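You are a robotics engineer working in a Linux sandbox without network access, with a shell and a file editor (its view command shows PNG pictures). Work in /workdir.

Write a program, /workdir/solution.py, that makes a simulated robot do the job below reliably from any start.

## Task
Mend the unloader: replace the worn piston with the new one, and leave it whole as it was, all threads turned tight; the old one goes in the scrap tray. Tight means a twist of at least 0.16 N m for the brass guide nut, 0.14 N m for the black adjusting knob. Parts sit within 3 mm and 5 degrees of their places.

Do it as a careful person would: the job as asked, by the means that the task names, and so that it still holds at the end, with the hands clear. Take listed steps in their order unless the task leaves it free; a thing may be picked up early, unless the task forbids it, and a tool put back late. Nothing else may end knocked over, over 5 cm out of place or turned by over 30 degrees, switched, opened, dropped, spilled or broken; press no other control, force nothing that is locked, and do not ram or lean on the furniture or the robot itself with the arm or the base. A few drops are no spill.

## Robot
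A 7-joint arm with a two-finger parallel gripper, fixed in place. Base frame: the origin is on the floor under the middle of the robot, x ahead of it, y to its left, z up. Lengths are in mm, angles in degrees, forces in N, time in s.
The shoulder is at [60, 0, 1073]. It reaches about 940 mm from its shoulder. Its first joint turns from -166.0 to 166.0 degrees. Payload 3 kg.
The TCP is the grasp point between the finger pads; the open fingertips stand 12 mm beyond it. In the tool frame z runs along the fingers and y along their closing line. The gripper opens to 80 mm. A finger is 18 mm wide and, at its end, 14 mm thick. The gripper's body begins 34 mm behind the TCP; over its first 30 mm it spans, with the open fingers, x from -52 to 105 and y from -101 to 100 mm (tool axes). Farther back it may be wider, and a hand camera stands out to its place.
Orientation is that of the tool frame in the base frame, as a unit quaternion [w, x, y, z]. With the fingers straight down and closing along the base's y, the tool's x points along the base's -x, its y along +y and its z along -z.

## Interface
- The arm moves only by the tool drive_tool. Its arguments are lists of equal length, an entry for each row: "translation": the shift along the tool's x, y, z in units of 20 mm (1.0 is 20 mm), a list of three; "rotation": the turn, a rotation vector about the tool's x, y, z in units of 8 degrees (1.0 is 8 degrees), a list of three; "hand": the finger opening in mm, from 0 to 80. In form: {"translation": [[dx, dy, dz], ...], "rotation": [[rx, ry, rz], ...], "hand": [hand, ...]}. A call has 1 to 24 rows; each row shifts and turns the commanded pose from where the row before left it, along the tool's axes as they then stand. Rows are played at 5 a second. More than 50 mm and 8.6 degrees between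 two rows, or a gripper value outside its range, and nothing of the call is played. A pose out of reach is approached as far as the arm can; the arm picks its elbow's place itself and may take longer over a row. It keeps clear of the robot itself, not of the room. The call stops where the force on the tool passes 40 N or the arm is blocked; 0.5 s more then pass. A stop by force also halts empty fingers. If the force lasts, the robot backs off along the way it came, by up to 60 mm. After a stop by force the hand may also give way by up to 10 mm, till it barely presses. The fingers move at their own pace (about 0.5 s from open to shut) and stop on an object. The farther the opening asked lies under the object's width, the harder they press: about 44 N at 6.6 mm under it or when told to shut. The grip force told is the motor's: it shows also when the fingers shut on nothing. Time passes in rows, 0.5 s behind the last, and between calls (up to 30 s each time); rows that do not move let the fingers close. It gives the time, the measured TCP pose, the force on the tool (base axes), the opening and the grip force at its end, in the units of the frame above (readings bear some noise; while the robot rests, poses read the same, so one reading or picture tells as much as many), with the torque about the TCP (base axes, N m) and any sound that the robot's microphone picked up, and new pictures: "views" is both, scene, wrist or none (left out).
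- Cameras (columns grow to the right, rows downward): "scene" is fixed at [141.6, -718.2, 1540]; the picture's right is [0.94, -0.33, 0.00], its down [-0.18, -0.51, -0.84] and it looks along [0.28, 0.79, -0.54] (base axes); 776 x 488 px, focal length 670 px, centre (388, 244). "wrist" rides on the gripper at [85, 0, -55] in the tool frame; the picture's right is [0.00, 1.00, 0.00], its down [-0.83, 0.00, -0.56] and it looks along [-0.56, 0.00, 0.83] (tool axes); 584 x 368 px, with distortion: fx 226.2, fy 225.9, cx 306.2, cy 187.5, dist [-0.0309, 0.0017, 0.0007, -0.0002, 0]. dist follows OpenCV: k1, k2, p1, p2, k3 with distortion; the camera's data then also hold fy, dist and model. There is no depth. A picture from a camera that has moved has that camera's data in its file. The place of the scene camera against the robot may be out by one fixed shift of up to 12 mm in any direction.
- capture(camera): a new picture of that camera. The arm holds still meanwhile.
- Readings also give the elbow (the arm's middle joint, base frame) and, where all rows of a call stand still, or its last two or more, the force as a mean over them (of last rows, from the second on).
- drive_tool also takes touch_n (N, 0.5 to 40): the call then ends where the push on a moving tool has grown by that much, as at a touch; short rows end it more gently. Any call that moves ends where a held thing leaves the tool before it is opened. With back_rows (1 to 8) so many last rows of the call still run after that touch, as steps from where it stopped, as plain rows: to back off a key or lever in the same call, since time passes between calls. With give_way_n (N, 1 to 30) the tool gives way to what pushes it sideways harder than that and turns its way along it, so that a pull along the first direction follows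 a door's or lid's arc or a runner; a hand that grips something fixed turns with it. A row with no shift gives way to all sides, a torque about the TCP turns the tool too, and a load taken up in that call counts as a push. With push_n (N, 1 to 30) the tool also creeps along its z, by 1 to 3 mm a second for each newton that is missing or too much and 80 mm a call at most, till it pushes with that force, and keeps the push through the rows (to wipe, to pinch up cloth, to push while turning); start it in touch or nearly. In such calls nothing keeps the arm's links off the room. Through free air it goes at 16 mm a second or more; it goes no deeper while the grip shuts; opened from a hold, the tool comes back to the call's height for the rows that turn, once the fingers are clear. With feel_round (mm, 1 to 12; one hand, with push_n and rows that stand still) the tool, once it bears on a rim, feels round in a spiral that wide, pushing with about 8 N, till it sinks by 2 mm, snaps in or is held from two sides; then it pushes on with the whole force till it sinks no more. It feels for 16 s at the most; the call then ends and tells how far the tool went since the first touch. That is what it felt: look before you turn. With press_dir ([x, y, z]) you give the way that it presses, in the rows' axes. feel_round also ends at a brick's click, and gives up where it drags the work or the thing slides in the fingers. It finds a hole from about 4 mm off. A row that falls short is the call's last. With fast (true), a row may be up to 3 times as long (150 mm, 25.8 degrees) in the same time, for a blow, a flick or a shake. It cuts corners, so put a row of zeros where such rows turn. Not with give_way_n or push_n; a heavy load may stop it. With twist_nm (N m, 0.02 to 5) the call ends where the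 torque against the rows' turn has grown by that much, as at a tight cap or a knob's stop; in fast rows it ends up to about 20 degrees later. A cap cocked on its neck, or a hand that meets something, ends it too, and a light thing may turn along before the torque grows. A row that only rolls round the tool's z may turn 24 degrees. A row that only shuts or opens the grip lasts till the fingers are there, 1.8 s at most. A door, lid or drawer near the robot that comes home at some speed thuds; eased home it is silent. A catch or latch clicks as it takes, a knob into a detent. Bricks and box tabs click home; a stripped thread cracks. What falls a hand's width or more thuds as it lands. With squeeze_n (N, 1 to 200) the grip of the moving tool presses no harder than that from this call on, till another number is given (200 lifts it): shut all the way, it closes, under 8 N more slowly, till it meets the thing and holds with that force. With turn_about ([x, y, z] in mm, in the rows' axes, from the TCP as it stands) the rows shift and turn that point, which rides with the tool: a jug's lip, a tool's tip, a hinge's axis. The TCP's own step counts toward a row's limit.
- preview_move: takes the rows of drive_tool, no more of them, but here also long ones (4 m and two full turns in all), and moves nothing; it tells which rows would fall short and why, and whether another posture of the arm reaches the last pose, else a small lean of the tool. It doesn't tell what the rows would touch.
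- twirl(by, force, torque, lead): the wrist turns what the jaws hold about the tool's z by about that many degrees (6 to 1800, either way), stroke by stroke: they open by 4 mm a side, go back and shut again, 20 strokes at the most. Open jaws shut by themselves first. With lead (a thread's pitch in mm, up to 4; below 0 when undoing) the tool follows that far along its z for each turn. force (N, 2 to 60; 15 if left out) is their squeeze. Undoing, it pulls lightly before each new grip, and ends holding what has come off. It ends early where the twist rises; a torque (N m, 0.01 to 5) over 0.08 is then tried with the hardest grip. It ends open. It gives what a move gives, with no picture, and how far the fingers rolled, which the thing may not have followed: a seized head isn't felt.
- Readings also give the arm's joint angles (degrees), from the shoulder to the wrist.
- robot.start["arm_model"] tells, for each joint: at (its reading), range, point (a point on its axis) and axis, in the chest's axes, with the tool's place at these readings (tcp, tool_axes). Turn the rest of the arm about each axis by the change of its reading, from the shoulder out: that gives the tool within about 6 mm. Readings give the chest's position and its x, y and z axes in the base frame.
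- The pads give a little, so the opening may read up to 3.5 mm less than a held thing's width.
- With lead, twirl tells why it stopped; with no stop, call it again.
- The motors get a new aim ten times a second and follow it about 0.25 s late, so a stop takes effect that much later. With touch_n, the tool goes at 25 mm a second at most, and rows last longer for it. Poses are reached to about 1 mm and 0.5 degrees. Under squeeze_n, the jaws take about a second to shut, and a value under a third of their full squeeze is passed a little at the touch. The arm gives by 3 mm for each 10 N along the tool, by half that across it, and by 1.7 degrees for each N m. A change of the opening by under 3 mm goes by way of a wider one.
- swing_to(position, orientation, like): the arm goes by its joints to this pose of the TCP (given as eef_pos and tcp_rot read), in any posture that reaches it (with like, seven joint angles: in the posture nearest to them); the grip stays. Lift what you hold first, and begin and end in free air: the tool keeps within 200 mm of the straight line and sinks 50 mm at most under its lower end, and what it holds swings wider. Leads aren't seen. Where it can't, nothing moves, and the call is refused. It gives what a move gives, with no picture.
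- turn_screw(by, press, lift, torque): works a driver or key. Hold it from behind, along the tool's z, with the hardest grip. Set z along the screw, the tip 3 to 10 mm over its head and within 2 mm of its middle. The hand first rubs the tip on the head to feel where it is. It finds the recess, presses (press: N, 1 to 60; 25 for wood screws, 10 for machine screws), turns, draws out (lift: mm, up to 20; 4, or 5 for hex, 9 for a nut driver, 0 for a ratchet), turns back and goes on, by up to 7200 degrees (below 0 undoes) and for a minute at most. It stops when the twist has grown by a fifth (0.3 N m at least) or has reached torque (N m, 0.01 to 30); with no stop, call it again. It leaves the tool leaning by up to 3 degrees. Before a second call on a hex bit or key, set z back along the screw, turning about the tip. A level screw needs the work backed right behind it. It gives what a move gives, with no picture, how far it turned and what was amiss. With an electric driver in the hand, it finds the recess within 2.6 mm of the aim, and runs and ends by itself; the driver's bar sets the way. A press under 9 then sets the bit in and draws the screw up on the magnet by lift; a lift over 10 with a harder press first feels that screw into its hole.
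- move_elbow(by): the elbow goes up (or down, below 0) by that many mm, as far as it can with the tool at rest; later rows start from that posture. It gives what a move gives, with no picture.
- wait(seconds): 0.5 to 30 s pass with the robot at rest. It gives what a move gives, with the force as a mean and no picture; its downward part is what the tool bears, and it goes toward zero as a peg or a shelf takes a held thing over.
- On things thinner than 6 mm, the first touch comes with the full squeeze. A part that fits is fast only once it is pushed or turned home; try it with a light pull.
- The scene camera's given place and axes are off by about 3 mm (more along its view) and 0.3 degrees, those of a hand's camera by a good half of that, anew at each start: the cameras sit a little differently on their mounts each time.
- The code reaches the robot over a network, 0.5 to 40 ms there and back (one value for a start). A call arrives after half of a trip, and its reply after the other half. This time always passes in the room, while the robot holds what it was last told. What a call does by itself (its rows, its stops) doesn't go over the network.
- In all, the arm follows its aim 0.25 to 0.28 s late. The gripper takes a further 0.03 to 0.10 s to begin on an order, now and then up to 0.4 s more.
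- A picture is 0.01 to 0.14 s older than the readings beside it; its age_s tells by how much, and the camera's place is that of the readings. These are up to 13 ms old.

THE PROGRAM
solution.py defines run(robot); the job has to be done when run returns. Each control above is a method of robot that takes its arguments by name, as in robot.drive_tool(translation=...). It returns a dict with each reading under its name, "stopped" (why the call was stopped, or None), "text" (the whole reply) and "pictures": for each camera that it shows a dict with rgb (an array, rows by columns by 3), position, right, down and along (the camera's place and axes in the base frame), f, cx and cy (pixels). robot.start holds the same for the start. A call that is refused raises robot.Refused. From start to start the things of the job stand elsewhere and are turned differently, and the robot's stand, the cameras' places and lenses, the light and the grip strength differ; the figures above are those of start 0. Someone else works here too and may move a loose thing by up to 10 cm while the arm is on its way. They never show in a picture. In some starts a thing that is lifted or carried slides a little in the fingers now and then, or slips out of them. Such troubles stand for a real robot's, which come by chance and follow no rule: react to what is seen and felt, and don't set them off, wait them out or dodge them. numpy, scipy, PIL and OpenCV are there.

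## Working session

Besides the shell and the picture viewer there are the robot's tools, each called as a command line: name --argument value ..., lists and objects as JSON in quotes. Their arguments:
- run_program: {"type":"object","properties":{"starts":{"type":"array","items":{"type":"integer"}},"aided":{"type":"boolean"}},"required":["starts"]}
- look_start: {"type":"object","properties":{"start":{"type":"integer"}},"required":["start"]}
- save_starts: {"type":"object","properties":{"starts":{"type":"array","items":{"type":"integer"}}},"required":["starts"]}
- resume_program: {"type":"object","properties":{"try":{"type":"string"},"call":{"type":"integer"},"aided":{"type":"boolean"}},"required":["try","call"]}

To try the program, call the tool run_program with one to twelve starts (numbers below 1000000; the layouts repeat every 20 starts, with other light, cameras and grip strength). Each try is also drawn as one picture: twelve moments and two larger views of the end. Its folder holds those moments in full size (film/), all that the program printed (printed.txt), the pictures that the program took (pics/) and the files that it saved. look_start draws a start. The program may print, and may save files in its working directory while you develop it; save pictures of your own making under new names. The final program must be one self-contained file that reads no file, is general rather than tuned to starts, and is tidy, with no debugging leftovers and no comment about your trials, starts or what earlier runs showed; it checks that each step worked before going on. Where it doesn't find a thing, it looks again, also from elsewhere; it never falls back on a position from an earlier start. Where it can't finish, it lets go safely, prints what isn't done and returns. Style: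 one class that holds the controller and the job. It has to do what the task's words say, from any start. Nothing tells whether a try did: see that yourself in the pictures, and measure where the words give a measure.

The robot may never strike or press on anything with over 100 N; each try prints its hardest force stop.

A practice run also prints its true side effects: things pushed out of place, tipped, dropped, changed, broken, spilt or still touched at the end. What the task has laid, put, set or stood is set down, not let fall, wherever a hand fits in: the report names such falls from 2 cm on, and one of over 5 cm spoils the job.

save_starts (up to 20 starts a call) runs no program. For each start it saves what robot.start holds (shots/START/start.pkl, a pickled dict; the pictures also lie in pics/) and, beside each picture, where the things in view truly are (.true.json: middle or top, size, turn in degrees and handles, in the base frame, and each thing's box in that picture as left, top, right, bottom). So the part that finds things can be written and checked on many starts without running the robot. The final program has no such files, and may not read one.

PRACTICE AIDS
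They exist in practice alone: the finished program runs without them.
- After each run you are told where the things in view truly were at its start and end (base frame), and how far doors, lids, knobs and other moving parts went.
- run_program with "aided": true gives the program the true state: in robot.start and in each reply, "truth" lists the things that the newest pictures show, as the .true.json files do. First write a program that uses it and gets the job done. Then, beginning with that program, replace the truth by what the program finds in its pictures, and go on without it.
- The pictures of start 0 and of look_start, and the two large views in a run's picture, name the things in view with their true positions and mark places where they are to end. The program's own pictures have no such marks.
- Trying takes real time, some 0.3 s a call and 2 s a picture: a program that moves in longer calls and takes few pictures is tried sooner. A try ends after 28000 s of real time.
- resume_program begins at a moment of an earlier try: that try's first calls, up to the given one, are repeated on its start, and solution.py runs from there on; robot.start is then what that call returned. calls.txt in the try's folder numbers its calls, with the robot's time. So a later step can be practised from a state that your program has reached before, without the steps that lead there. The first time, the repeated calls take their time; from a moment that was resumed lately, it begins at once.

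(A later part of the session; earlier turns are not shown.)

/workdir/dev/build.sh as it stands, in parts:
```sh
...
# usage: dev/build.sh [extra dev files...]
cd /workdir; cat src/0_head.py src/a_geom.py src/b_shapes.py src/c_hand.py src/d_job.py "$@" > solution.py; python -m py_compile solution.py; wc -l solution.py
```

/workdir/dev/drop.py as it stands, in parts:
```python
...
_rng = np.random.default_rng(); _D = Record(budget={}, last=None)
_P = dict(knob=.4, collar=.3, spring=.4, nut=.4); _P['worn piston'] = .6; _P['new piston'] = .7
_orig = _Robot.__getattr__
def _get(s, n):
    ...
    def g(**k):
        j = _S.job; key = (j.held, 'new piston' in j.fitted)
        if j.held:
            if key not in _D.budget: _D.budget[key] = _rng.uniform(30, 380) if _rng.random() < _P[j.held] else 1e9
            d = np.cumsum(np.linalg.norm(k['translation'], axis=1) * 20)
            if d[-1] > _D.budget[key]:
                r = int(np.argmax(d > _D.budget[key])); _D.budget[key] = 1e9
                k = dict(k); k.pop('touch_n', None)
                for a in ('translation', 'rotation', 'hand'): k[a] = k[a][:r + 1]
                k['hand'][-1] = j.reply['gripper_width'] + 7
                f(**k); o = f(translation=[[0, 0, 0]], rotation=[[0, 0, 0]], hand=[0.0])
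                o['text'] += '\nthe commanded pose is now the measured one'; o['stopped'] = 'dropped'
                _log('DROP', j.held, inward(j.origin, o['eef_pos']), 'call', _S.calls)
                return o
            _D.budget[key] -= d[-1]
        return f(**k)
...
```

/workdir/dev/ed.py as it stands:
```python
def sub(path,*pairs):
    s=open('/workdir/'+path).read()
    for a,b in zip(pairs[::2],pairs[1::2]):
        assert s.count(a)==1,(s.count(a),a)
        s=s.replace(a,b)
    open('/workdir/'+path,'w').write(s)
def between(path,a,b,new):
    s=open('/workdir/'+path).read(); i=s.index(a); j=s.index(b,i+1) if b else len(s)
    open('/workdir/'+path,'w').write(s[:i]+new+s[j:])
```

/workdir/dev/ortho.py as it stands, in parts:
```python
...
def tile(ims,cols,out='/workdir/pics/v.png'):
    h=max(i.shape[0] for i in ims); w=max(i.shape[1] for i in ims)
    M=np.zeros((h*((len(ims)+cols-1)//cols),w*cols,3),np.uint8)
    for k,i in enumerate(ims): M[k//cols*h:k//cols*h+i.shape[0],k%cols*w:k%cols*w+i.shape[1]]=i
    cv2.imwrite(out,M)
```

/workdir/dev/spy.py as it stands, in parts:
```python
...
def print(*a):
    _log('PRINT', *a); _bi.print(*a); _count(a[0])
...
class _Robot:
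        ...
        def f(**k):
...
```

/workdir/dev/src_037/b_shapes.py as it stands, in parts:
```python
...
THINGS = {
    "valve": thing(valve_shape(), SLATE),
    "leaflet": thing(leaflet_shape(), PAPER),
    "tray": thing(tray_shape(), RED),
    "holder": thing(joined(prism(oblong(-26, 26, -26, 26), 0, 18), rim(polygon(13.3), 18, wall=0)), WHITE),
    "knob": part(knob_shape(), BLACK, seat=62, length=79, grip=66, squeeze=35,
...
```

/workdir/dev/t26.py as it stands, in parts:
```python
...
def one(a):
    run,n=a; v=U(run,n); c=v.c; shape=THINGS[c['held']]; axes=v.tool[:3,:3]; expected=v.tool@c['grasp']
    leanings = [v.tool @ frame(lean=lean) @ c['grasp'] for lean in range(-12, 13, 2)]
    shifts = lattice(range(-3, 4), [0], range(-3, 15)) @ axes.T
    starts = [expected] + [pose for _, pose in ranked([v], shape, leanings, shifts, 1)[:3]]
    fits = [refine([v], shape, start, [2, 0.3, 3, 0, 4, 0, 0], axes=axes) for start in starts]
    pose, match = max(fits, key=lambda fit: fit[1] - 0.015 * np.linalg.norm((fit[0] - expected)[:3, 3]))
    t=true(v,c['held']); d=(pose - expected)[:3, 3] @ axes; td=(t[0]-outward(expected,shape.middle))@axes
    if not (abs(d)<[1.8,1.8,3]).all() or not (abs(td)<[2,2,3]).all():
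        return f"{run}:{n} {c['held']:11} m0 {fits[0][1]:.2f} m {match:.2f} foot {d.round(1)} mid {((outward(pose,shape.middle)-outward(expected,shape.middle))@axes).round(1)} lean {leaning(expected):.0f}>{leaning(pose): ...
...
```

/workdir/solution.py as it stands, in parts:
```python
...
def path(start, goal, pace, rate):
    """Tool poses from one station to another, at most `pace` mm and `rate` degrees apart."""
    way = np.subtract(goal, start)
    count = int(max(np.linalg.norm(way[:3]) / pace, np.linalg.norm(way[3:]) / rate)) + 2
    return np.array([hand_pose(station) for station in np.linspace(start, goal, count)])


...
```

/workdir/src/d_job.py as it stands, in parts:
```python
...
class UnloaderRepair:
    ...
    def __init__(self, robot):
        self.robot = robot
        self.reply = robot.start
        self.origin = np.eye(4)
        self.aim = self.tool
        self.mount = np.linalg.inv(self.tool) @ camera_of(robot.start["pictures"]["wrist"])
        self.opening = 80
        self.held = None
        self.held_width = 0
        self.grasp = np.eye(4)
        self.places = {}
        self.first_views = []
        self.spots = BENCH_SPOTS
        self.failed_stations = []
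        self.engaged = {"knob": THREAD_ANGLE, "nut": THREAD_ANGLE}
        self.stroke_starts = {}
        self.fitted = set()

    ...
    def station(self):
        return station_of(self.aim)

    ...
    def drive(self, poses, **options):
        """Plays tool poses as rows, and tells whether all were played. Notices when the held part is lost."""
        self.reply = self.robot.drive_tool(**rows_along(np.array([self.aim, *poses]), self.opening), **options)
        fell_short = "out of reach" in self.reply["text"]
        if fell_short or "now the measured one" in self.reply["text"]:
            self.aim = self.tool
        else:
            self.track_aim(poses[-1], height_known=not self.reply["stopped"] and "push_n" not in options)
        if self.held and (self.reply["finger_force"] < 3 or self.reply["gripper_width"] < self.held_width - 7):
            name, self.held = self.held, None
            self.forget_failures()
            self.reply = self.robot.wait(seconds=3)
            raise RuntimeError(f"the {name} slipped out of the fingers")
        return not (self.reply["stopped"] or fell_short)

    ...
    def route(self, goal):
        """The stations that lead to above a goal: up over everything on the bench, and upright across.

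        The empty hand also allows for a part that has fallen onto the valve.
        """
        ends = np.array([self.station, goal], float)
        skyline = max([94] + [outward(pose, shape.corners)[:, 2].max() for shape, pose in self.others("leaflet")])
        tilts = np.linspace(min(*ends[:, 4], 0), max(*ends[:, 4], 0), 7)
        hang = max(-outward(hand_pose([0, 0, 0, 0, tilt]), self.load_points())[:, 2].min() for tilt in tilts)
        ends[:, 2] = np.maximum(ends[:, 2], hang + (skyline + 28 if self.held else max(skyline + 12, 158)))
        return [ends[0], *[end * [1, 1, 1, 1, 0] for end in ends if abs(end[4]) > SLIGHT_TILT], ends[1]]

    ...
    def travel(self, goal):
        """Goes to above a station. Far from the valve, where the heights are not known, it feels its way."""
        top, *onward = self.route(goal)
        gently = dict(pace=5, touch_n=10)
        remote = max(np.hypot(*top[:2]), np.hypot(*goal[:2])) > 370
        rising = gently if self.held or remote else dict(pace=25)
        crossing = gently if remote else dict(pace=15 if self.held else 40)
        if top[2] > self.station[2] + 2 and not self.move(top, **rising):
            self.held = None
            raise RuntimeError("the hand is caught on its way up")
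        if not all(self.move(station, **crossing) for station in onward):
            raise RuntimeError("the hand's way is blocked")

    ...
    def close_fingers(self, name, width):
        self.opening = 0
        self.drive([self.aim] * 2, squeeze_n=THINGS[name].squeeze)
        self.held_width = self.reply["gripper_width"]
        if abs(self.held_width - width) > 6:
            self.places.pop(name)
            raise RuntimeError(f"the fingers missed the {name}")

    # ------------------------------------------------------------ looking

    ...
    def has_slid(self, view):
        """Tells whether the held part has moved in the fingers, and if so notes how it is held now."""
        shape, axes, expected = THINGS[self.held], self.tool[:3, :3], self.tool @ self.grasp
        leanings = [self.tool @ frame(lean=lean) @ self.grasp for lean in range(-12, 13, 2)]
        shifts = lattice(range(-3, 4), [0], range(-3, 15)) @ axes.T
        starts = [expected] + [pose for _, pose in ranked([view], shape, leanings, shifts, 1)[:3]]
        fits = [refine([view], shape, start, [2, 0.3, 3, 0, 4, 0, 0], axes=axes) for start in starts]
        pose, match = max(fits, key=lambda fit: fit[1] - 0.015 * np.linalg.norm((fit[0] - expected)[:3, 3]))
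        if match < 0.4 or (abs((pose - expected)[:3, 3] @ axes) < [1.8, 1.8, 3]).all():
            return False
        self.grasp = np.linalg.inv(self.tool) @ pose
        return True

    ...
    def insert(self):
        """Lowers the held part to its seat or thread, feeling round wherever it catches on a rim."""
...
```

```bash
cd /workdir/dev && python t26.py 031 033 035 036 > /tmp/a.txt; sed -i 's/fit\[1\] - 0.015 \* np.linalg.norm((fit\[0\] - expected)\[:3, 3\]))/fit[1] - abs((fit[0] - expected)[:3, 3] @ axes) @ [0.03, 0, 0.015])/' t26.py; python t26.py 031 033 034 035 036 > /tmp/b.txt; sed 's/  */ /g' /tmp/a.txt | cut -c1-150; diff /tmp/a.txt /tmp/b.txt | sed 's/  */ /g' | cut -c1-150
```

```text
362
031_start320:24 nut m0 0.69 m 0.70 foot [ 0.3 -0.1 -3.2] mid [ 0.2 -0.1 -3.2] lean 0>0 true [-0.7 -0.3 -2.5] 0
031_start322:32 spring m0 0.18 m 0.36 foot [-2.4 -0. 10.7] mid [-2.8 -0. 10.7] lean 0>2 true [ 1.1 -0.3 19.9] 2
031_start322:35 nut m0 0.11 m 0.11 foot [0.7 0. 2.3] mid [0.6 0. 2.3] lean 0>1 true [ 0.5 0.4 42.5] 0
031_start322:36 nut m0 0.08 m 0.08 foot [-0.5 0. -1.7] mid [-0.4 0. -1.7] lean 0>1 true [ 0.9 -0. 42.7] 1
031_start322:37 nut m0 0.05 m 0.05 foot [0.2 0. 0.6] mid [0.1 0. 0.6] lean 0>0 true [ 0.9 0.4 42.9] 1
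031_start322:38 nut m0 0.04 m 0.04 foot [-0.2 0. -0.7] mid [-0.3 0. -0.7] lean 0>0 true [ 0.9 0.7 42.8] 1
031_start322:39 nut m0 0.10 m 0.10 foot [0.9 0. 2.6] mid [0.8 0. 2.6] lean 0>0 true [ 0.9 0.5 42.7] 1
031_start322:40 nut m0 0.07 m 0.07 foot [ 0.7 -0. 2.1] mid [ 0.6 -0. 2.1] lean 0>0 true [ 0.5 0.5 43.1] 1
031_start322:41 nut m0 0.14 m 0.14 foot [-0.7 0. -2.2] mid [-0.5 0. -2.2] lean 0>1 true [ 0.6 -0.1 42.9] 1
031_start322:42 nut m0 0.06 m 0.06 foot [-0.1 -0. -0.3] mid [-0. -0. -0.3] lean 0>1 true [ 1.3 0.4 42.7] 1
031_start322:43 nut m0 0.08 m 0.08 foot [-0.3 -0. -1. ] mid [-0.4 -0. -1. ] lean 0>0 true [ 1.1 0.8 43. ] 1
031_start322:44 nut m0 0.15 m 0.15 foot [ 0.8 -0. 2.4] mid [ 0.7 -0. 2.4] lean 0>1 true [ 1.3 0.4 43.2] 1
031_start322:45 nut m0 0.09 m 0.09 foot [-0.5 -0. -1.7] mid [-0.3 -0. -1.7] lean 0>1 true [ 1.1 0.9 42.6] 1
031_start322:46 nut m0 0.16 m 0.16 foot [1. 0. 2.6] mid [0.8 0. 2.6] lean 0>1 true [ 1.1 0.9 43.2] 1
031_start322:47 nut m0 0.08 m 0.08 foot [ 0.2 -0. 0.1] mid [ 0.1 -0. 0.1] lean 20>20 true [ 5. -0. 43.1] 15
031_start322:48 nut m0 0.05 m 0.12 foot [2.3 0. 1.2] mid [0.5 0. 1.4] lean 0>9 true [ 4.2 0.3 42.6] 5
031_start322:49 nut m0 0.09 m 0.09 foot [0.5 0. 1.4] mid [0.5 0. 1.4] lean 0>0 true [ 4.1 0.4 42.4] 5
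031_start322:50 nut m0 0.07 m 0.07 foot [-0.5 0. -1.4] mid [-0.4 0. -1.4] lean 0>1 true [ 4.6 0.3 42.6] 5
031_start322:51 nut m0 0.09 m 0.09 foot [1. 0. 2.6] mid [1. 0. 2.6] lean 0>0 true [ 4.3 0.3 42.1] 5
031_start322:52 nut m0 0.05 m 0.05 foot [0. 0. 0.1] mid [0. 0. 0.1] lean 0>0 true [ 4.9 0.4 43. ] 5
031_start322:53 nut m0 0.09 m 0.09 foot [ 0.2 -0. 0.3] mid [ 0. -0. 0.3] lean 0>1 true [ 4.9 0.7 42.4] 5
031_start322:54 nut m0 0.11 m 0.11 foot [-0.4 0. -1.3] mid [-0.3 0. -1.3] lean 0>0 true [ 4.4 0.6 42.7] 5
031_start322:55 nut m0 0.10 m 0.10 foot [-0.2 0. -0.9] mid [-0.4 0. -0.9] lean 0>0 true [ 4.8 1. 42.6] 5
031_start322:56 nut m0 0.09 m 0.09 foot [-0.2 0. -0.9] mid [-0.3 0. -0.9] lean 1>0 true [ 4.8 0.2 42.6] 5
031_start322:57 nut m0 0.13 m 0.13 foot [-0.1 0. -0.2] mid [-0. 0. -0.2] lean 0>1 true [ 3.9 0.8 45.1] 4
031_start322:58 nut m0 0.11 m 0.11 foot [-0. -0. -0.] mid [-0. -0. -0.] lean 0>0 true [ 3.2 0.3 47. ] 4
031_start322:59 nut m0 0.13 m 0.13 foot [ 0.3 -0. 0.8] mid [ 0.1 -0. 0.8] lean 0>1 true [ 3.6 0.6 46.5] 4
031_start322:60 nut m0 0.15 m 0.15 foot [ 0.2 -0. 1.1] mid [ 0.3 -0. 1.1] lean 20>21 true [ 4.4 0.7 46.7] 16
031_start322:61 nut m0 0.10 m 0.10 foot [0.5 0. 1.7] mid [0.6 0. 1.7] lean 20>20 true [-0.9 1.2 48.2] 19
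031_start322:62 nut m0 0.15 m 0.15 foot [ 0.6 -0. 1.8] mid [ 0.6 -0. 1.8] lean 15>15 true [-0.9 0.9 48.3] 17
031_start322:63 nut m0 0.12 m 0.12 foot [0.5 0. 1.9] mid [0.6 0. 1.9] lean 20>20 true [ 0.6 0.8 48.4] 19
031_start323:113 spring m0 0.23 m 0.44 foot [ 2.2 -0. 14.4] mid [ 2.8 -0. 14.4] lean 0>3 true [ 0.1 -0.3 19.6] 0
031_start323:114 spring m0 0.47 m 0.72 foot [1.1 0.1 3.9] mid [1.6 0.1 3.9] lean 2>0 true [ 0.1 -0.2 5.3] 4
031_start323:119 spring m0 0.21 m 0.41 foot [-1.4 -0. 13.2] mid [ 1.2 -0. 13.4] lean 0>11 true [ 0.8 0.5 20.9] 0
031_start323:120 spring m0 0.42 m 0.72 foot [-1.9 0.1 6.8] mid [-1.9 0.1 6.8] lean 1>0 true [-2.8 0.3 6.8] 1
031_start324:76 spring m0 0.47 m 0.72 foot [ 0.3 -0. 4.3] mid [-0.2 -0. 4.8] lean 10>13 true [ 0.9 -0.4 0.6] 9
031_start324:77 spring m0 0.73 m 0.73 foot [ 0.3 -0. -0.3] mid [ 0.3 -0. -0.3] lean 13>13 true [ 1. 0.3 -3.9] 10
031_start324:78 spring m0 0.65 m 0.65 foot [ 0.3 -0. -0.3] mid [ 0.3 -0. -0.3] lean 8>8 true [ 1.3 0.1 -3.4] 5
033_start326:32 collar m0 0.62 m 0.65 foot [-1.9 0. 0.7] mid [-1.8 0. 0.9] lean 89>92 true [-1. -0.6 0.6] 89
033_start327:57 new piston m0 0.54 m 0.59 foot [ 3. 0. -0.6] mid [ 2.4 0. -0.6] lean 1>0 true [ 1.8 0.1 -0.3] 0
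033_start327:98 spring m0 0.44 m 0.51 foot [ 2.1 0. -0.2] mid [ 2.4 0. -0.9] lean 91>88 true [ 1.1 -0.4 0.2] 99
033_start327:99 spring m0 0.53 m 0.54 foot [ 0.3 -0. -0.5] mid [ 0.1 -0. -0.1] lean 88>90 true [-2.1 0.1 1.8] 99
033_start327:115 collar m0 0.44 m 0.48 foot [ 2.4 0. -2.1] mid [ 2. 0. -2.1] lean 0>4 true [-0.3 0.8 -1.2] 0
033_start327:235 knob m0 0.22 m 0.31 foot [-2.7 0. 1.4] mid [-3.2 0. -0.1] lean 7>5 true [-1.3 9.1 -1. ] 22
033_start341:36 nut m0 0.75 m 0.77 foot [ 0.6 -0.1 -3.2] mid [ 0.6 -0.1 -3.2] lean 0>0 true [ 1. -0.3 -2.8] 0
033_start345:15 knob m0 0.78 m 0.78 foot [-0.5 -0.2 -2.8] mid [ 0.1 -0.2 -2.8] lean 0>1 true [ 0.2 -0.9 -3.1] 0
035_start332:35 nut m0 0.64 m 0.64 foot [-0.3 0.2 -3.1] mid [-0.4 0.2 -3.1] lean 0>1 true [-0.7 0.7 -3.5] 0
035_start332:58 new piston m0 0.28 m 0.28 foot [ 0. -0. 0.2] mid [ 0.1 -0. 0.5] lean 14>14 true [22.2 0.5 -5.9] 168
035_start332:59 new piston m0 0.35 m 0.35 foot [ 0. -0. 0.2] mid [ 0.1 -0. 0.5] lean 14>14 true [21.3 0.2 -5.9] 168
035_start332:97 nut m0 0.57 m 0.57 foot [-0. 0.1 -0.5] mid [-0. 0.1 -0.5] lean 19>19 true [ 2.5 0.3 -2.4] 20
035_start333:21 spring m0 0.25 m 0.69 foot [-0.1 0. 9.7] mid [0.8 0. 9.8] lean 0>3 true [-0.3 0.7 10.1] 0
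035_start336:102 new piston m0 0.36 m 0.43 foot [-0.2 0. -4.7] mid [-0.2 0. -4.7] lean 90>90 true [-0.6 0.1 -1.9] 87
035_start336:201 spring m0 0.15 m 0.21 foot [-1.6 -0. -4.1] mid [-1.6 -0. -4.1] lean 90>90 true [-16.2 -0.8 -4.1] 90
035_start336:208 spring m0 0.45 m 0.67 foot [ 0.8 -0. 3.2] mid [ 0.1 -0. 3.9] lean 5>9 true [0.2 0.2 0.5] 175
035_start336:209 spring m0 0.51 m 0.63 foot [ 0.4 -0. -0.4] mid [ 0.4 -0. -0.5] lean 9>9 true [ 0.1 0.4 -3.6] 175
035_start337:39 nut m0 0.72 m 0.74 foot [-2. 0. -0.2] mid [-1.9 0. 0.5] lean 18>22 true [ 0.2 -0.6 0.1] 20
036_start344:39 spring m0 0.37 m 0.62 foot [-1. 0. 4.6] mid [-1.7 0. 5.2] lean 10>13 true [ 0.6 -0.4 0.7] 10
036_start344:40 spring m0 0.57 m 0.57 foot [-0.4 0. 0.5] mid [-0.3 0. 0.4] lean 8>8 true [ 2.5 -0. -4.8] 5
036_start349:113 new piston m0 0.58 m 0.65 foot [ 2.6 -0.2 2.4] mid [-0.1 -0.2 3.3] lean 2>1 true [-0.4 0.1 3.3] 2
036_start349:156 spring m0 0.54 m 0.77 foot [-2.2 -0.1 8.1] mid [-3. -0.1 6.8] lean 5>1 true [-1.2 -0. 1.3] 165
036_start349:157 spring m0 0.76 m 0.76 foot [-0.3 -0.1 0.5] mid [-0.3 -0.1 0.5] lean 1>1 true [ 1.7 -0.3 -4.7] 166
036_start351:56 collar m0 0.73 m 0.79 foot [ 1.9 0. -1.2] mid [ 1.9 0. -1.2] lean 90>90 true [0.1 0. 0.2] 90
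036_start351:64 spring m0 0.28 m 0.39 foot [ 4.5 0. -3.3] mid [ 3.5 0. -3.3] lean 0>4 true [-0.1 1.5 -0.9] 0
036_start351:78 nut m0 0.65 m 0.65 foot [-0.6 0.1 -4. ] mid [-0.6 0.1 -4. ] lean 0>0 true [-0.7 0.5 -4.3] 0
1,3c1,2
< 362
< 031_start320:24 nut m0 0.69 m 0.70 foot [ 0.3 -0.1 -3.2] mid [ 0.2 -0.1 -3.2] lean 0>0 true [-0.7 -0.3 -2.5] 0
< 031_start322:32 spring m0 0.18 m 0.36 foot [-2.4 -0. 10.7] mid [-2.8 -0. 10.7] lean 0>2 true [ 1.1 -0.3 19.9] 2
---
> 487
> 031_start322:32 spring m0 0.18 m 0.18 foot [-0.3 -0. -0.7] mid [-0.3 -0. -0.7] lean 0>0 true [ 1.1 -0.3 19.9] 2
17c16
< 031_start322:48 nut m0 0.05 m 0.12 foot [2.3 0. 1.2] mid [0.5 0. 1.4] lean 0>9 true [ 4.2 0.3 42.6] 5
---
> 031_start322:48 nut m0 0.05 m 0.05 foot [-0.1 0. -0.4] mid [-0.1 0. -0.4] lean 0>0 true [ 4.2 0.3 42.6] 5
33c32
< 031_start323:113 spring m0 0.23 m 0.44 foot [ 2.2 -0. 14.4] mid [ 2.8 -0. 14.4] lean 0>3 true [ 0.1 -0.3 19.6] 0
---
> 031_start323:113 spring m0 0.23 m 0.23 foot [-0.6 0. -1.2] mid [-0.5 0. -1.2] lean 0>0 true [ 0.1 -0.3 19.6] 0
35,36c34,35
< 031_start323:119 spring m0 0.21 m 0.41 foot [-1.4 -0. 13.2] mid [ 1.2 -0. 13.4] lean 0>11 true [ 0.8 0.5 20.9] 0
< 031_start323:120 spring m0 0.42 m 0.72 foot [-1.9 0.1 6.8] mid [-1.9 0.1 6.8] lean 1>0 true [-2.8 0.3 6.8] 1
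---
> 031_start323:119 spring m0 0.21 m 0.21 foot [ 0.3 -0. -0.6] mid [ 0.1 -0. -0.6] lean 0>1 true [ 0.8 0.5 20.9] 0
> 031_start323:120 spring m0 0.42 m 0.72 foot [-1.2 0.1 6.7] mid [-1.6 0.1 6.6] lean 1>1 true [-2.8 0.3 6.8] 1
40,41c39
< 033_start326:32 collar m0 0.62 m 0.65 foot [-1.9 0. 0.7] mid [-1.8 0. 0.9] lean 89>92 true [-1. -0.6 0.6] 89
< 033_start327:57 new piston m0 0.54 m 0.59 foot [ 3. 0. -0.6] mid [ 2.4 0. -0.6] lean 1>0 true [ 1.8 0.1 -0.3] 0
---
> 033_start327:57 new piston m0 0.54 m 0.58 foot [2.8 0. 0.1] mid [1.6 0. 0.1] lean 1>1 true [ 1.8 0.1 -0.3] 0
43,46c41,42
< 033_start327:99 spring m0 0.53 m 0.54 foot [ 0.3 -0. -0.5] mid [ 0.1 -0. -0.1] lean 88>90 true [-2.1 0.1 1.8] 99
< 033_start327:115 collar m0 0.44 m 0.48 foot [ 2.4 0. -2.1] mid [ 2. 0. -2.1] lean 0>4 true [-0.3 0.8 -1.2] 0
< 033_start327:235 knob m0 0.22 m 0.31 foot [-2.7 0. 1.4] mid [-3.2 0. -0.1] lean 7>5 true [-1.3 9.1 -1. ] 22
< 033_start341:36 nut m0 0.75 m 0.77 foot [ 0.6 -0.1 -3.2] mid [ 0.6 -0.1 -3.2] lean 0>0 true [ 1. -0.3 -2.8] 0
---
> 033_start327:99 spring m0 0.53 m 0.53 foot [-0. -0. -0.1] mid [-0.1 -0. 0. ] lean 88>89 true [-2.1 0.1 1.8] 99
> 033_start327:235 knob m0 0.22 m 0.22 foot [ 0.1 0. -0.1] mid [-0.3 0. -1.2] lean 7>5 true [-1.3 9.1 -1. ] 22
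47a44,47
> 034_start414:15 knob m0 0.80 m 0.80 foot [ 0.4 -0.1 -3.7] mid [ 1.5 -0.1 -3.7] lean 0>1 true [ 1.4 -0. -3.2] 0
> 034_start420:24 nut m0 0.71 m 0.73 foot [ 0.3 -0.1 -3.5] mid [ 0.4 -0.1 -3.5] lean 0>1 true [ 1.1 -0.5 -4.5] 0
> 034_start422:15 knob m0 0.73 m 0.74 foot [-0.4 -0. -3.2] mid [ 0.5 -0. -3.2] lean 0>1 true [-0.4 -0. -2.7] 0
> 034_start423:32 new piston m0 0.52 m 0.52 foot [1.8 0.1 0.8] mid [0.9 0.1 0.8] lean 0>1 true [2.6 0.3 0.2] 0
54c54
< 035_start336:201 spring m0 0.15 m 0.21 foot [-1.6 -0. -4.1] mid [-1.6 -0. -4.1] lean 90>90 true [-16.2 -0.8 -4.1] 90
---
> 035_start336:201 spring m0 0.15 m 0.15 foot [ 0.1 -0. 0.2] mid [ 0.1 -0. 0.2] lean 90>90 true [-16.2 -0.8 -4.1] 90
57d56
< 035_start337:39 nut m0 0.72 m 0.74 foot [-2. 0. -0.2] mid [-1.9 0. 0.5] lean 18>22 true [ 0.2 -0.6 0.1] 20
60,61c59,60
< 036_start349:113 new piston m0 0.58 m 0.65 foot [ 2.6 -0.2 2.4] mid [-0.1 -0.2 3.3] lean 2>1 true [-0.4 0.1 3.3] 2
< 036_start349:156 spring m0 0.54 m 0.77 foot [-2.2 -0.1 8.1] mid [-3. -0.1 6.8] lean 5>1 true [-1.2 -0. 1.3] 165
---
> 036_start349:113 new piston m0 0.58 m 0.60 foot [ 0.6 -0.1 1.8] mid [ 0.8 -0.1 1.7] lean 2>3 true [-0.4 0.1 3.3] 2
> 036_start349:156 spring m0 0.54 m 0.76 foot [-0.5 -0.1 10.3] mid [-2.3 -0.1 7.9] lean 5>7 true [-1.2 -0. 1.3] 165
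63,65c62
< 036_start351:56 collar m0 0.73 m 0.79 foot [ 1.9 0. -1.2] mid [ 1.9 0. -1.2] lean 90>90 true [0.1 0. 0.2] 90
< 036_start351:64 spring m0 0.28 m 0.39 foot [ 4.5 0. -3.3] mid [ 3.5 0. -3.3] lean 0>4 true [-0.1 1.5 -0.9] 0
< 036_start351:78 nut m0 0.65 m 0.65 foot [-0.6 0.1 -4. ] mid [-0.6 0.1 -4. ] lean 0>0 true [-0.7 0.5 -4.3] 0
---
> 036_start351:78 nut m0 0.65 m 0.65 foot [-0.5 0.1 -4.1] mid [-0.6 0.1 -4.1] lean 0>1 true [-0.7 0.5 -4.3] 0
```

```bash
cd /workdir/dev && cat > /tmp/e.py <<'EOF'
import sys; sys.path.insert(0,'/workdir/dev')
from ed import *
sub('src/d_job.py','fit[1] - 0.015 * np.linalg.norm((fit[0] - expected)[:3, 3]))','fit[1] - abs((fit[0] - expected)[:3, 3] @ axes) @ [0.03, 0, 0.01])')
EOF
python /tmp/e.py; cd ..; dev/build.sh; awk 'length>120{print FILENAME": "FNR": "length}' solution.py; cp solution.py dev/solution_040.py
```

```text
1232 solution.py
```

run_program --starts '[616,617,618,619,620,621,622,623,626,633]'

```text
start 616: the program ran to its end; ended at 878 s after 458 calls; force stops 0; side effects: none; picture: runs/040_start616/film.png
truly, at the start (base frame, mm): new piston middle [560.0, 110.0, 772.0], turned -90.0 degrees; black adjusting knob middle [540.0, 300.0, 823.0], turned -90.0 degrees; scrap top [485.0, 493.0, 726.0], turned -119.0 degrees; brass hose nipple middle [370.0, -162.0, 739.0], turned -50.0 degrees; brass hose union middle [510.0, -194.0, 737.0], turned -110.0 degrees; black spray gun middle [603.0, -37.0, 738.0], turned -80.0 degrees
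truly, at the end (base frame, mm): black adjusting knob middle [540.0, 300.0, 823.0], turned -91.0 degrees; worn piston middle [487.0, 491.0, 772.0], turned -90.0 degrees; scrap top [485.0, 493.0, 726.0], turned -119.0 degrees; scrap tray middle [485.0, 493.0, 737.0], turned -119.0 degrees; unloader leaflet middle [756.0, 395.0, 855.0], turned -91.0 degrees
Setback: the collar slipped out of the fingers
Setback: the nut slipped out of the fingers
The unloader is mended.

start 617: the program ran to its end; ended at 725 s after 394 calls; force stops 0; side effects: none; picture: runs/040_start617/film.png
truly, at the start (base frame, mm): new piston middle [560.0, 60.0, 772.0], turned -90.0 degrees; black adjusting knob middle [540.0, 250.0, 823.0], turned -90.0 degrees; scrap top [511.0, 441.0, 726.0], turned -85.0 degrees; unloader leaflet middle [722.0, 343.0, 855.0], turned -90.0 degrees; black spray gun middle [603.0, -87.0, 738.0], turned -80.0 degrees; black filter housing middle [770.0, -33.0, 766.0], turned -90.0 degrees
truly, at the end (base frame, mm): black adjusting knob middle [540.0, 250.0, 823.0], turned -92.0 degrees; worn piston middle [513.0, 445.0, 772.0], turned -90.0 degrees; scrap top [511.0, 441.0, 726.0], turned -85.0 degrees; unloader leaflet middle [722.0, 343.0, 855.0], turned -90.0 degrees; scrap tray middle [511.0, 441.0, 737.0], turned -85.0 degrees
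The unloader is mended.

start 618: the program ran to its end; ended at 859 s after 458 calls; force stops 0; side effects: none; picture: runs/040_start618/film.png
truly, at the start (base frame, mm): new piston middle [560.0, 110.0, 772.0], turned -90.0 degrees; black adjusting knob middle [540.0, 300.0, 823.0], turned -90.0 degrees; scrap top [440.0, 512.0, 726.0], turned -94.0 degrees; black spray gun middle [603.0, -37.0, 738.0], turned -80.0 degrees; brass hose nipple middle [370.0, -162.0, 739.0], turned -50.0 degrees; black filter housing middle [770.0, 17.0, 766.0], turned -90.0 degrees; brass hose union middle [510.0, -194.0, 737.0], turned -110.0 degrees; unloader leaflet middle [751.0, 352.0, 855.0], turned -93.0 degrees
truly, at the end (base frame, mm): black adjusting knob middle [540.0, 300.0, 823.0], turned -92.0 degrees; worn piston middle [441.0, 512.0, 772.0], turned -90.0 degrees; scrap top [440.0, 512.0, 726.0], turned -94.0 degrees; unloader leaflet middle [751.0, 352.0, 855.0], turned -93.0 degrees; scrap tray middle [440.0, 512.0, 737.0], turned -94.0 degrees
Setback: the new piston slipped out of the fingers
Setback: the nut is no longer where it was
The unloader is mended.

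start 619: the program ran to its end; ended at 748 s after 394 calls; force stops 0; side effects: none; picture: runs/040_start619/film.png
truly, at the start (base frame, mm): new piston middle [610.0, 10.0, 772.0], turned -90.0 degrees; black adjusting knob middle [590.0, 200.0, 823.0], turned -90.0 degrees; scrap top [472.0, 408.0, 726.0], turned -71.0 degrees; scrap tray middle [472.0, 408.0, 737.0], turned -71.0 degrees; unloader leaflet middle [811.0, 291.0, 855.0], turned -88.0 degrees
truly, at the end (base frame, mm): black adjusting knob middle [590.0, 200.0, 823.0], turned -90.0 degrees; worn piston middle [473.0, 411.0, 772.0], turned -90.0 degrees; scrap top [472.0, 408.0, 726.0], turned -71.0 degrees; scrap tray middle [472.0, 408.0, 737.0], turned -71.0 degrees; unloader leaflet middle [811.0, 291.0, 855.0], turned -88.0 degrees
The unloader is mended.

start 620: the program ran to its end; ended at 738 s after 393 calls; force stops 0; side effects: none; picture: runs/040_start620/film.png
truly, at the start (base frame, mm): new piston middle [610.0, 10.0, 772.0], turned -90.0 degrees; black adjusting knob middle [590.0, 200.0, 823.0], turned -90.0 degrees; scrap top [486.0, 376.0, 726.0], turned -83.0 degrees; scrap tray middle [486.0, 376.0, 737.0], turned -83.0 degrees
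truly, at the end (base frame, mm): black adjusting knob middle [590.0, 200.0, 823.0], turned -90.0 degrees; worn piston middle [486.0, 376.0, 772.0], turned -90.0 degrees; scrap top [486.0, 376.0, 726.0], turned -83.0 degrees; scrap tray middle [486.0, 376.0, 737.0], turned -83.0 degrees; unloader leaflet middle [808.0, 248.0, 855.0], turned -92.0 degrees
The unloader is mended.

start 621: the program ran to its end; ended at 776 s after 421 calls; force stops 0; side effects: none; picture: runs/040_start621/film.png
truly, at the start (base frame, mm): new piston middle [560.0, 10.0, 772.0], turned -90.0 degrees; black adjusting knob middle [540.0, 200.0, 823.0], turned -90.0 degrees; scrap top [447.0, 409.0, 726.0], turned -87.0 degrees; scrap tray middle [447.0, 409.0, 737.0], turned -87.0 degrees
truly, at the end (base frame, mm): black adjusting knob middle [540.0, 200.0, 823.0], turned -90.0 degrees; worn piston middle [447.0, 411.0, 772.0], turned -90.0 degrees; scrap top [447.0, 409.0, 726.0], turned -87.0 degrees; scrap tray middle [447.0, 409.0, 737.0], turned -87.0 degrees; unloader leaflet middle [744.0, 294.0, 855.0], turned -87.0 degrees
The unloader is mended.

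start 622: the program ran to its end; ended at 738 s after 393 calls; force stops 0; side effects: none; picture: runs/040_start622/film.png
truly, at the start (base frame, mm): new piston middle [610.0, 60.0, 772.0], turned -90.0 degrees; black adjusting knob middle [590.0, 250.0, 823.0], turned -90.0 degrees; scrap top [508.0, 453.0, 726.0], turned -105.0 degrees
truly, at the end (base frame, mm): black adjusting knob middle [590.0, 250.0, 823.0], turned -88.0 degrees; worn piston middle [509.0, 455.0, 772.0], turned -90.0 degrees; scrap top [508.0, 453.0, 726.0], turned -105.0 degrees; unloader leaflet middle [792.0, 325.0, 855.0], turned -86.0 degrees; scrap tray middle [508.0, 453.0, 737.0], turned -105.0 degrees
The unloader is mended.

start 623: the program ran to its end; ended at 783 s after 426 calls; force stops 0; side effects: none; picture: runs/040_start623/film.png
truly, at the start (base frame, mm): new piston middle [610.0, 160.0, 772.0], turned -90.0 degrees; black adjusting knob middle [590.0, 350.0, 823.0], turned -90.0 degrees; scrap top [500.0, 554.0, 726.0], turned -124.0 degrees; scrap tray middle [500.0, 554.0, 737.0], turned -124.0 degrees; unloader leaflet middle [789.0, 434.0, 855.0], turned -93.0 degrees
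truly, at the end (base frame, mm): black adjusting knob middle [590.0, 350.0, 823.0], turned -91.0 degrees; worn piston middle [504.0, 553.0, 772.0], turned -90.0 degrees; scrap top [500.0, 554.0, 726.0], turned -124.0 degrees; unloader leaflet middle [789.0, 434.0, 855.0], turned -93.0 degrees; scrap tray middle [500.0, 554.0, 737.0], turned -124.0 degrees
truly, parts that move: drive isolator turns from 0 (shut) to 90 (open) degrees: 0 at the start, 0 to 0 on the way, 0 at the end
Setback: the collar is no longer where it was
The unloader is mended.

start 626: the program ran to its end; ended at 818 s after 447 calls; force stops 4, the hardest at 40 N; side effects: none; picture: runs/040_start626/film.png
truly, at the start (base frame, mm): new piston middle [710.0, 160.0, 772.0], turned -90.0 degrees; black adjusting knob middle [690.0, 350.0, 823.0], turned -90.0 degrees; scrap top [679.0, 539.0, 726.0], turned -77.0 degrees
truly, at the end (base frame, mm): black adjusting knob middle [690.0, 350.0, 823.0], turned 118.0 degrees; worn piston middle [659.0, 537.0, 772.0], turned -90.0 degrees; scrap top [679.0, 539.0, 726.0], turned -77.0 degrees; scrap tray middle [679.0, 539.0, 737.0], turned -77.0 degrees; unloader leaflet middle [894.0, 435.0, 855.0], turned -87.0 degrees
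Setback: the knob slipped out of the fingers
Setback: the hand's way is blocked
Setback: the hand's way is blocked
Setback: the hand's way is blocked
Setback: the hand's way is blocked
The unloader is mended.

start 633: the program ran to its end; ended at 800 s after 426 calls; force stops 0; side effects: none; picture: runs/040_start633/film.png
truly, at the start (base frame, mm): new piston middle [710.0, 110.0, 772.0], turned -90.0 degrees; black adjusting knob middle [690.0, 300.0, 823.0], turned -90.0 degrees; scrap top [651.0, 504.0, 726.0], turned -87.0 degrees
truly, at the end (base frame, mm): black adjusting knob middle [690.0, 300.0, 823.0], turned -90.0 degrees; worn piston middle [652.0, 505.0, 772.0], turned -90.0 degrees; scrap top [651.0, 504.0, 726.0], turned -87.0 degrees; unloader leaflet middle [901.0, 318.0, 855.0], turned -85.0 degrees; scrap tray middle [651.0, 504.0, 737.0], turned -87.0 degrees
Setback: the nut is no longer where it was
The unloader is mended.
```

```bash
cd /workdir; grep -v "drive_tool$\|preview_move$" runs/040_start626/calls.txt | head; n=$(grep -n wait runs/040_start626/calls.txt | head -1 | cut -d: -f1); sed -n "$((n-5)),$((n+22))p" runs/040_start626/calls.txt | awk '{printf "%s:%s%s ", $1,$2,($4=="drive_tool"?"":$4)}'; ls runs/040_start626/pics | grep png | wc -l
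```

```text
346 648.8 s wait
341:631.0 342:632.3 343:636.2 344:640.1 345:645.3 346:648.8wait 347:649.8 348:654.5 349:655.6 350:656.4 351:657.8 352:658.5 353:661.0 354:661.7 355:662.9 356:665.3 357:666.0 358:667.5 359:668.2 360:670.6 361:671.4 362:672.6 363:675.3 364:676.0 365:677.6 366:678.4 367:680.8 368:681.5 72
```

```bash
cd /workdir && sed -n "369,402p" runs/040_start626/calls.txt | awk '{printf "%s:%s%s ", $1,$2,($4=="drive_tool"?"":$4)}'; echo; ls runs/040_start626/pics | grep png | tail -22 | tr '\n' ' '; cat > solution.py <<'EOF'
def run(robot):
    r = robot.start
    print(r["text"][:600])
EOF
```

```text
369:682.7 370:685.5 371:686.2 372:687.7 373:688.4 374:691.0 375:691.7 376:692.9 377:696.1 378:696.8 379:698.3 380:699.0 381:701.4 382:702.2 383:703.6 384:704.3 385:707.8 386:708.7 387:710.8 388:713.0 389:713.9 390:714.8 391:716.0 392:717.3 393:719.8 394:724.0 395:729.3 396:730.0 397:731.1 398:736.2 399:741.4 400:746.0 401:749.1 402:751.1 
378_wrist.png 384_wrist.png 387_wrist.png 397_wrist.png 399_wrist.png 401_wrist.png 404_wrist.png 406_wrist.png 409_wrist.png 412_wrist.png 414_wrist.png 416_wrist.png 419_wrist.png 421_wrist.png 423_wrist.png 426_wrist.png 428_wrist.png 430_wrist.png 432_wrist.png 445_wrist.png 495_wrist.png 497_wrist.png 
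```

resume_program --try "040_start626" --call 355 --aided true

```text
start 626: the program ran to its end; ended at 663 s after 0 calls; force stops 1, the hardest at 40 N; side effects: uv wheel is still touched; picture: runs/041_start626/film.png
truly, at the start (base frame, mm): new piston middle [710.0, 160.0, 772.0], turned -90.0 degrees; black adjusting knob middle [690.0, 350.0, 823.0], turned -90.0 degrees; scrap top [679.0, 539.0, 726.0], turned -77.0 degrees
truly, at the end (base frame, mm): brass guide nut middle [690.0, 350.0, 800.0], turned -90.0 degrees; black adjusting knob middle [669.0, 352.0, 856.0], turned -108.0 degrees; worn piston middle [659.0, 537.0, 772.0], turned -90.0 degrees; scrap top [679.0, 539.0, 726.0], turned -77.0 degrees; scrap tray middle [679.0, 539.0, 737.0], turned -77.0 degrees; unloader leaflet middle [894.0, 435.0, 855.0], turned -87.0 degrees
time_s: 662.9
eef_pos: [587.7, 351.2, 893.9]
tcp_rot: [0.002, -0.499, 0.866, -0.001]
force: [0.0, 0.4, -0.7]
torque: [-0.04, -0.01, 0.0]
gripper_width: 80.0
finger_force: 0.0
joint angles: [22.4, 27.6, 12.1, 108.4, -8.1, 44.5, -21.0]
elbow: [256.1, 99.5, 1314.2]
joints allow a turn about the tool's z of: [180.0, -210.0]
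chest position: [-0.2, -0.0, 1073.1]
chest axes: [[1.0, 0.0, 0.0001], [0.0, 1.0, 0.0], [-0.0001, 0.0, 1.0]]
stops so far: 1, the hardest at 40 N
stopped in row 3: the force on the tool passed its limit at 40 N (the readings are from after the stop); the commanded pose is now th
```

```bash
cd /workdir && cp dev/solution_040.py solution.py; cd dev && python - <<'EOF'
from vu import *
ims=[]
for n in (397,399,404,414,428,430):
    im=cv2.imread(f'/workdir/runs/040_start626/pics/{n}_wrist.png'); im=cv2.resize((255*(im/255.)**.7).astype(np.uint8),None,fx=.8,fy=.8); cv2.putText(im,str(n),(4,14),0,.5,(0,255,255),1); ims.append(im)
tile(ims,3)
EOF
```

```text
(no output)
```

View /workdir/pics/v.png

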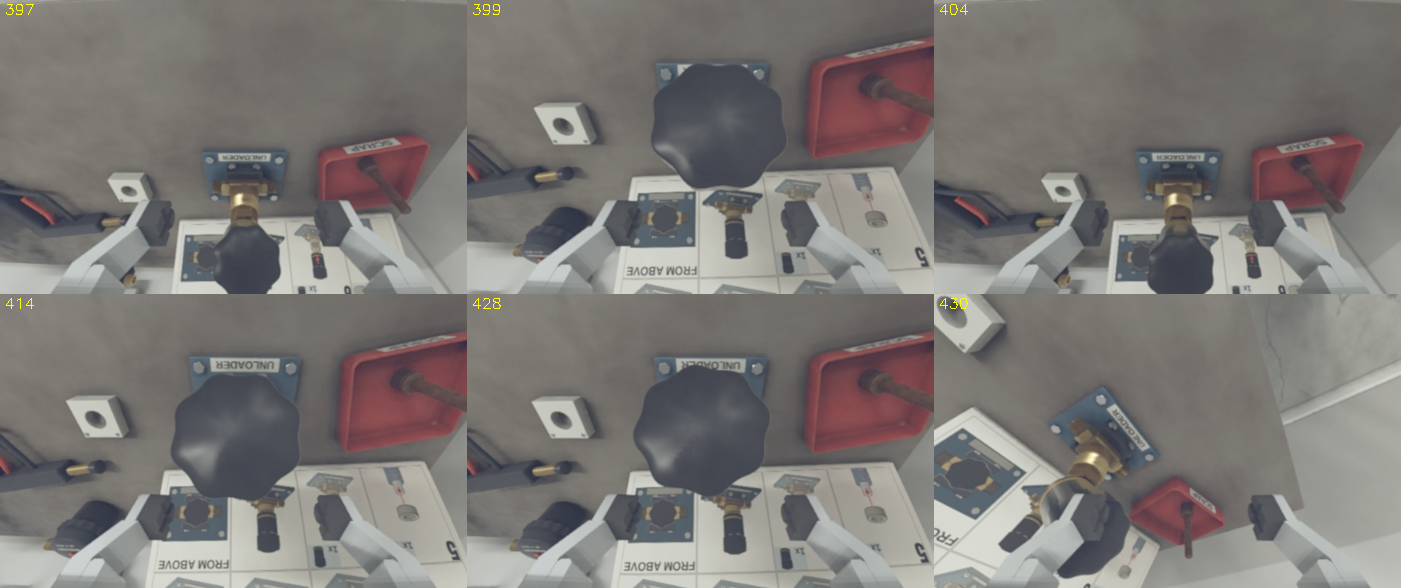

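```bash
cd /workdir/dev && cat > /tmp/e.py <<'EOF'
import sys; sys.path.insert(0,'/workdir/dev')
from ed import *
sub('src/d_job.py',
'        The empty hand also allows for a part that has fallen onto the valve.\n','        The headroom allows for what is not known, such as a lost part that has landed on top of the valve.\n',
'hang + (skyline + 28 if self.held else max(skyline + 12, 158)))','skyline + self.headroom + hang + (28 if self.held else 12))',
'''            name, self.held = self.held, None
''','''            name, self.held = self.held, None
            self.headroom = min(2 * THINGS[name].middle[2], 65)
''',
'''            raise RuntimeError("the hand's way is blocked")''','''            self.headroom = min(self.headroom + 40, 120)
            raise RuntimeError("the hand's way is blocked")''',
'''        self.held_width = 0
''','''        self.held_width = 0
        self.headroom = 0
''',
'''            raise RuntimeError(f"the fingers missed the {name}")
''','''            raise RuntimeError(f"the fingers missed the {name}")
        self.headroom = 0
''')
s=open('/workdir/dev/drop.py').read()
s=s.replace("""            if key not in _D.budget: _D.budget[key] = _rng.uniform(30, 380) if _rng.random() < _P[j.held] else 1e9
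            d = np.cumsum(np.linalg.norm(k['translation'], axis=1) * 20)
""","""            d = np.cumsum(np.linalg.norm(k['translation'], axis=1) * 20); away = np.hypot(*j.station[:2]); level = abs(np.sum(k['translation'], 0)[2]) * 20 < 0.3 * d[-1]
            if key not in _D.budget and level and d[-1] > 60 and (away < 5 or abs(away - d[-1]) < 5):
                _D.budget[key] = (5 if away < 5 else d[-1] - _rng.uniform(16, 34)) if _rng.random() < _P[j.held] * (1 if away > 5 else 0.5) else 1e9
            if key not in _D.budget: return f(**k)
""").replace("knob=.4, collar=.3, spring=.4, nut=.4","knob=1, collar=.2, spring=.2, nut=.3").replace("= .6;","= .6;").replace("= .7","= .4")
open('/workdir/dev/drop2.py','w').write(s)
EOF
python /tmp/e.py; cd ..; dev/build.sh dev/spy.py dev/drop2.py
```

```text
1357 solution.py
```

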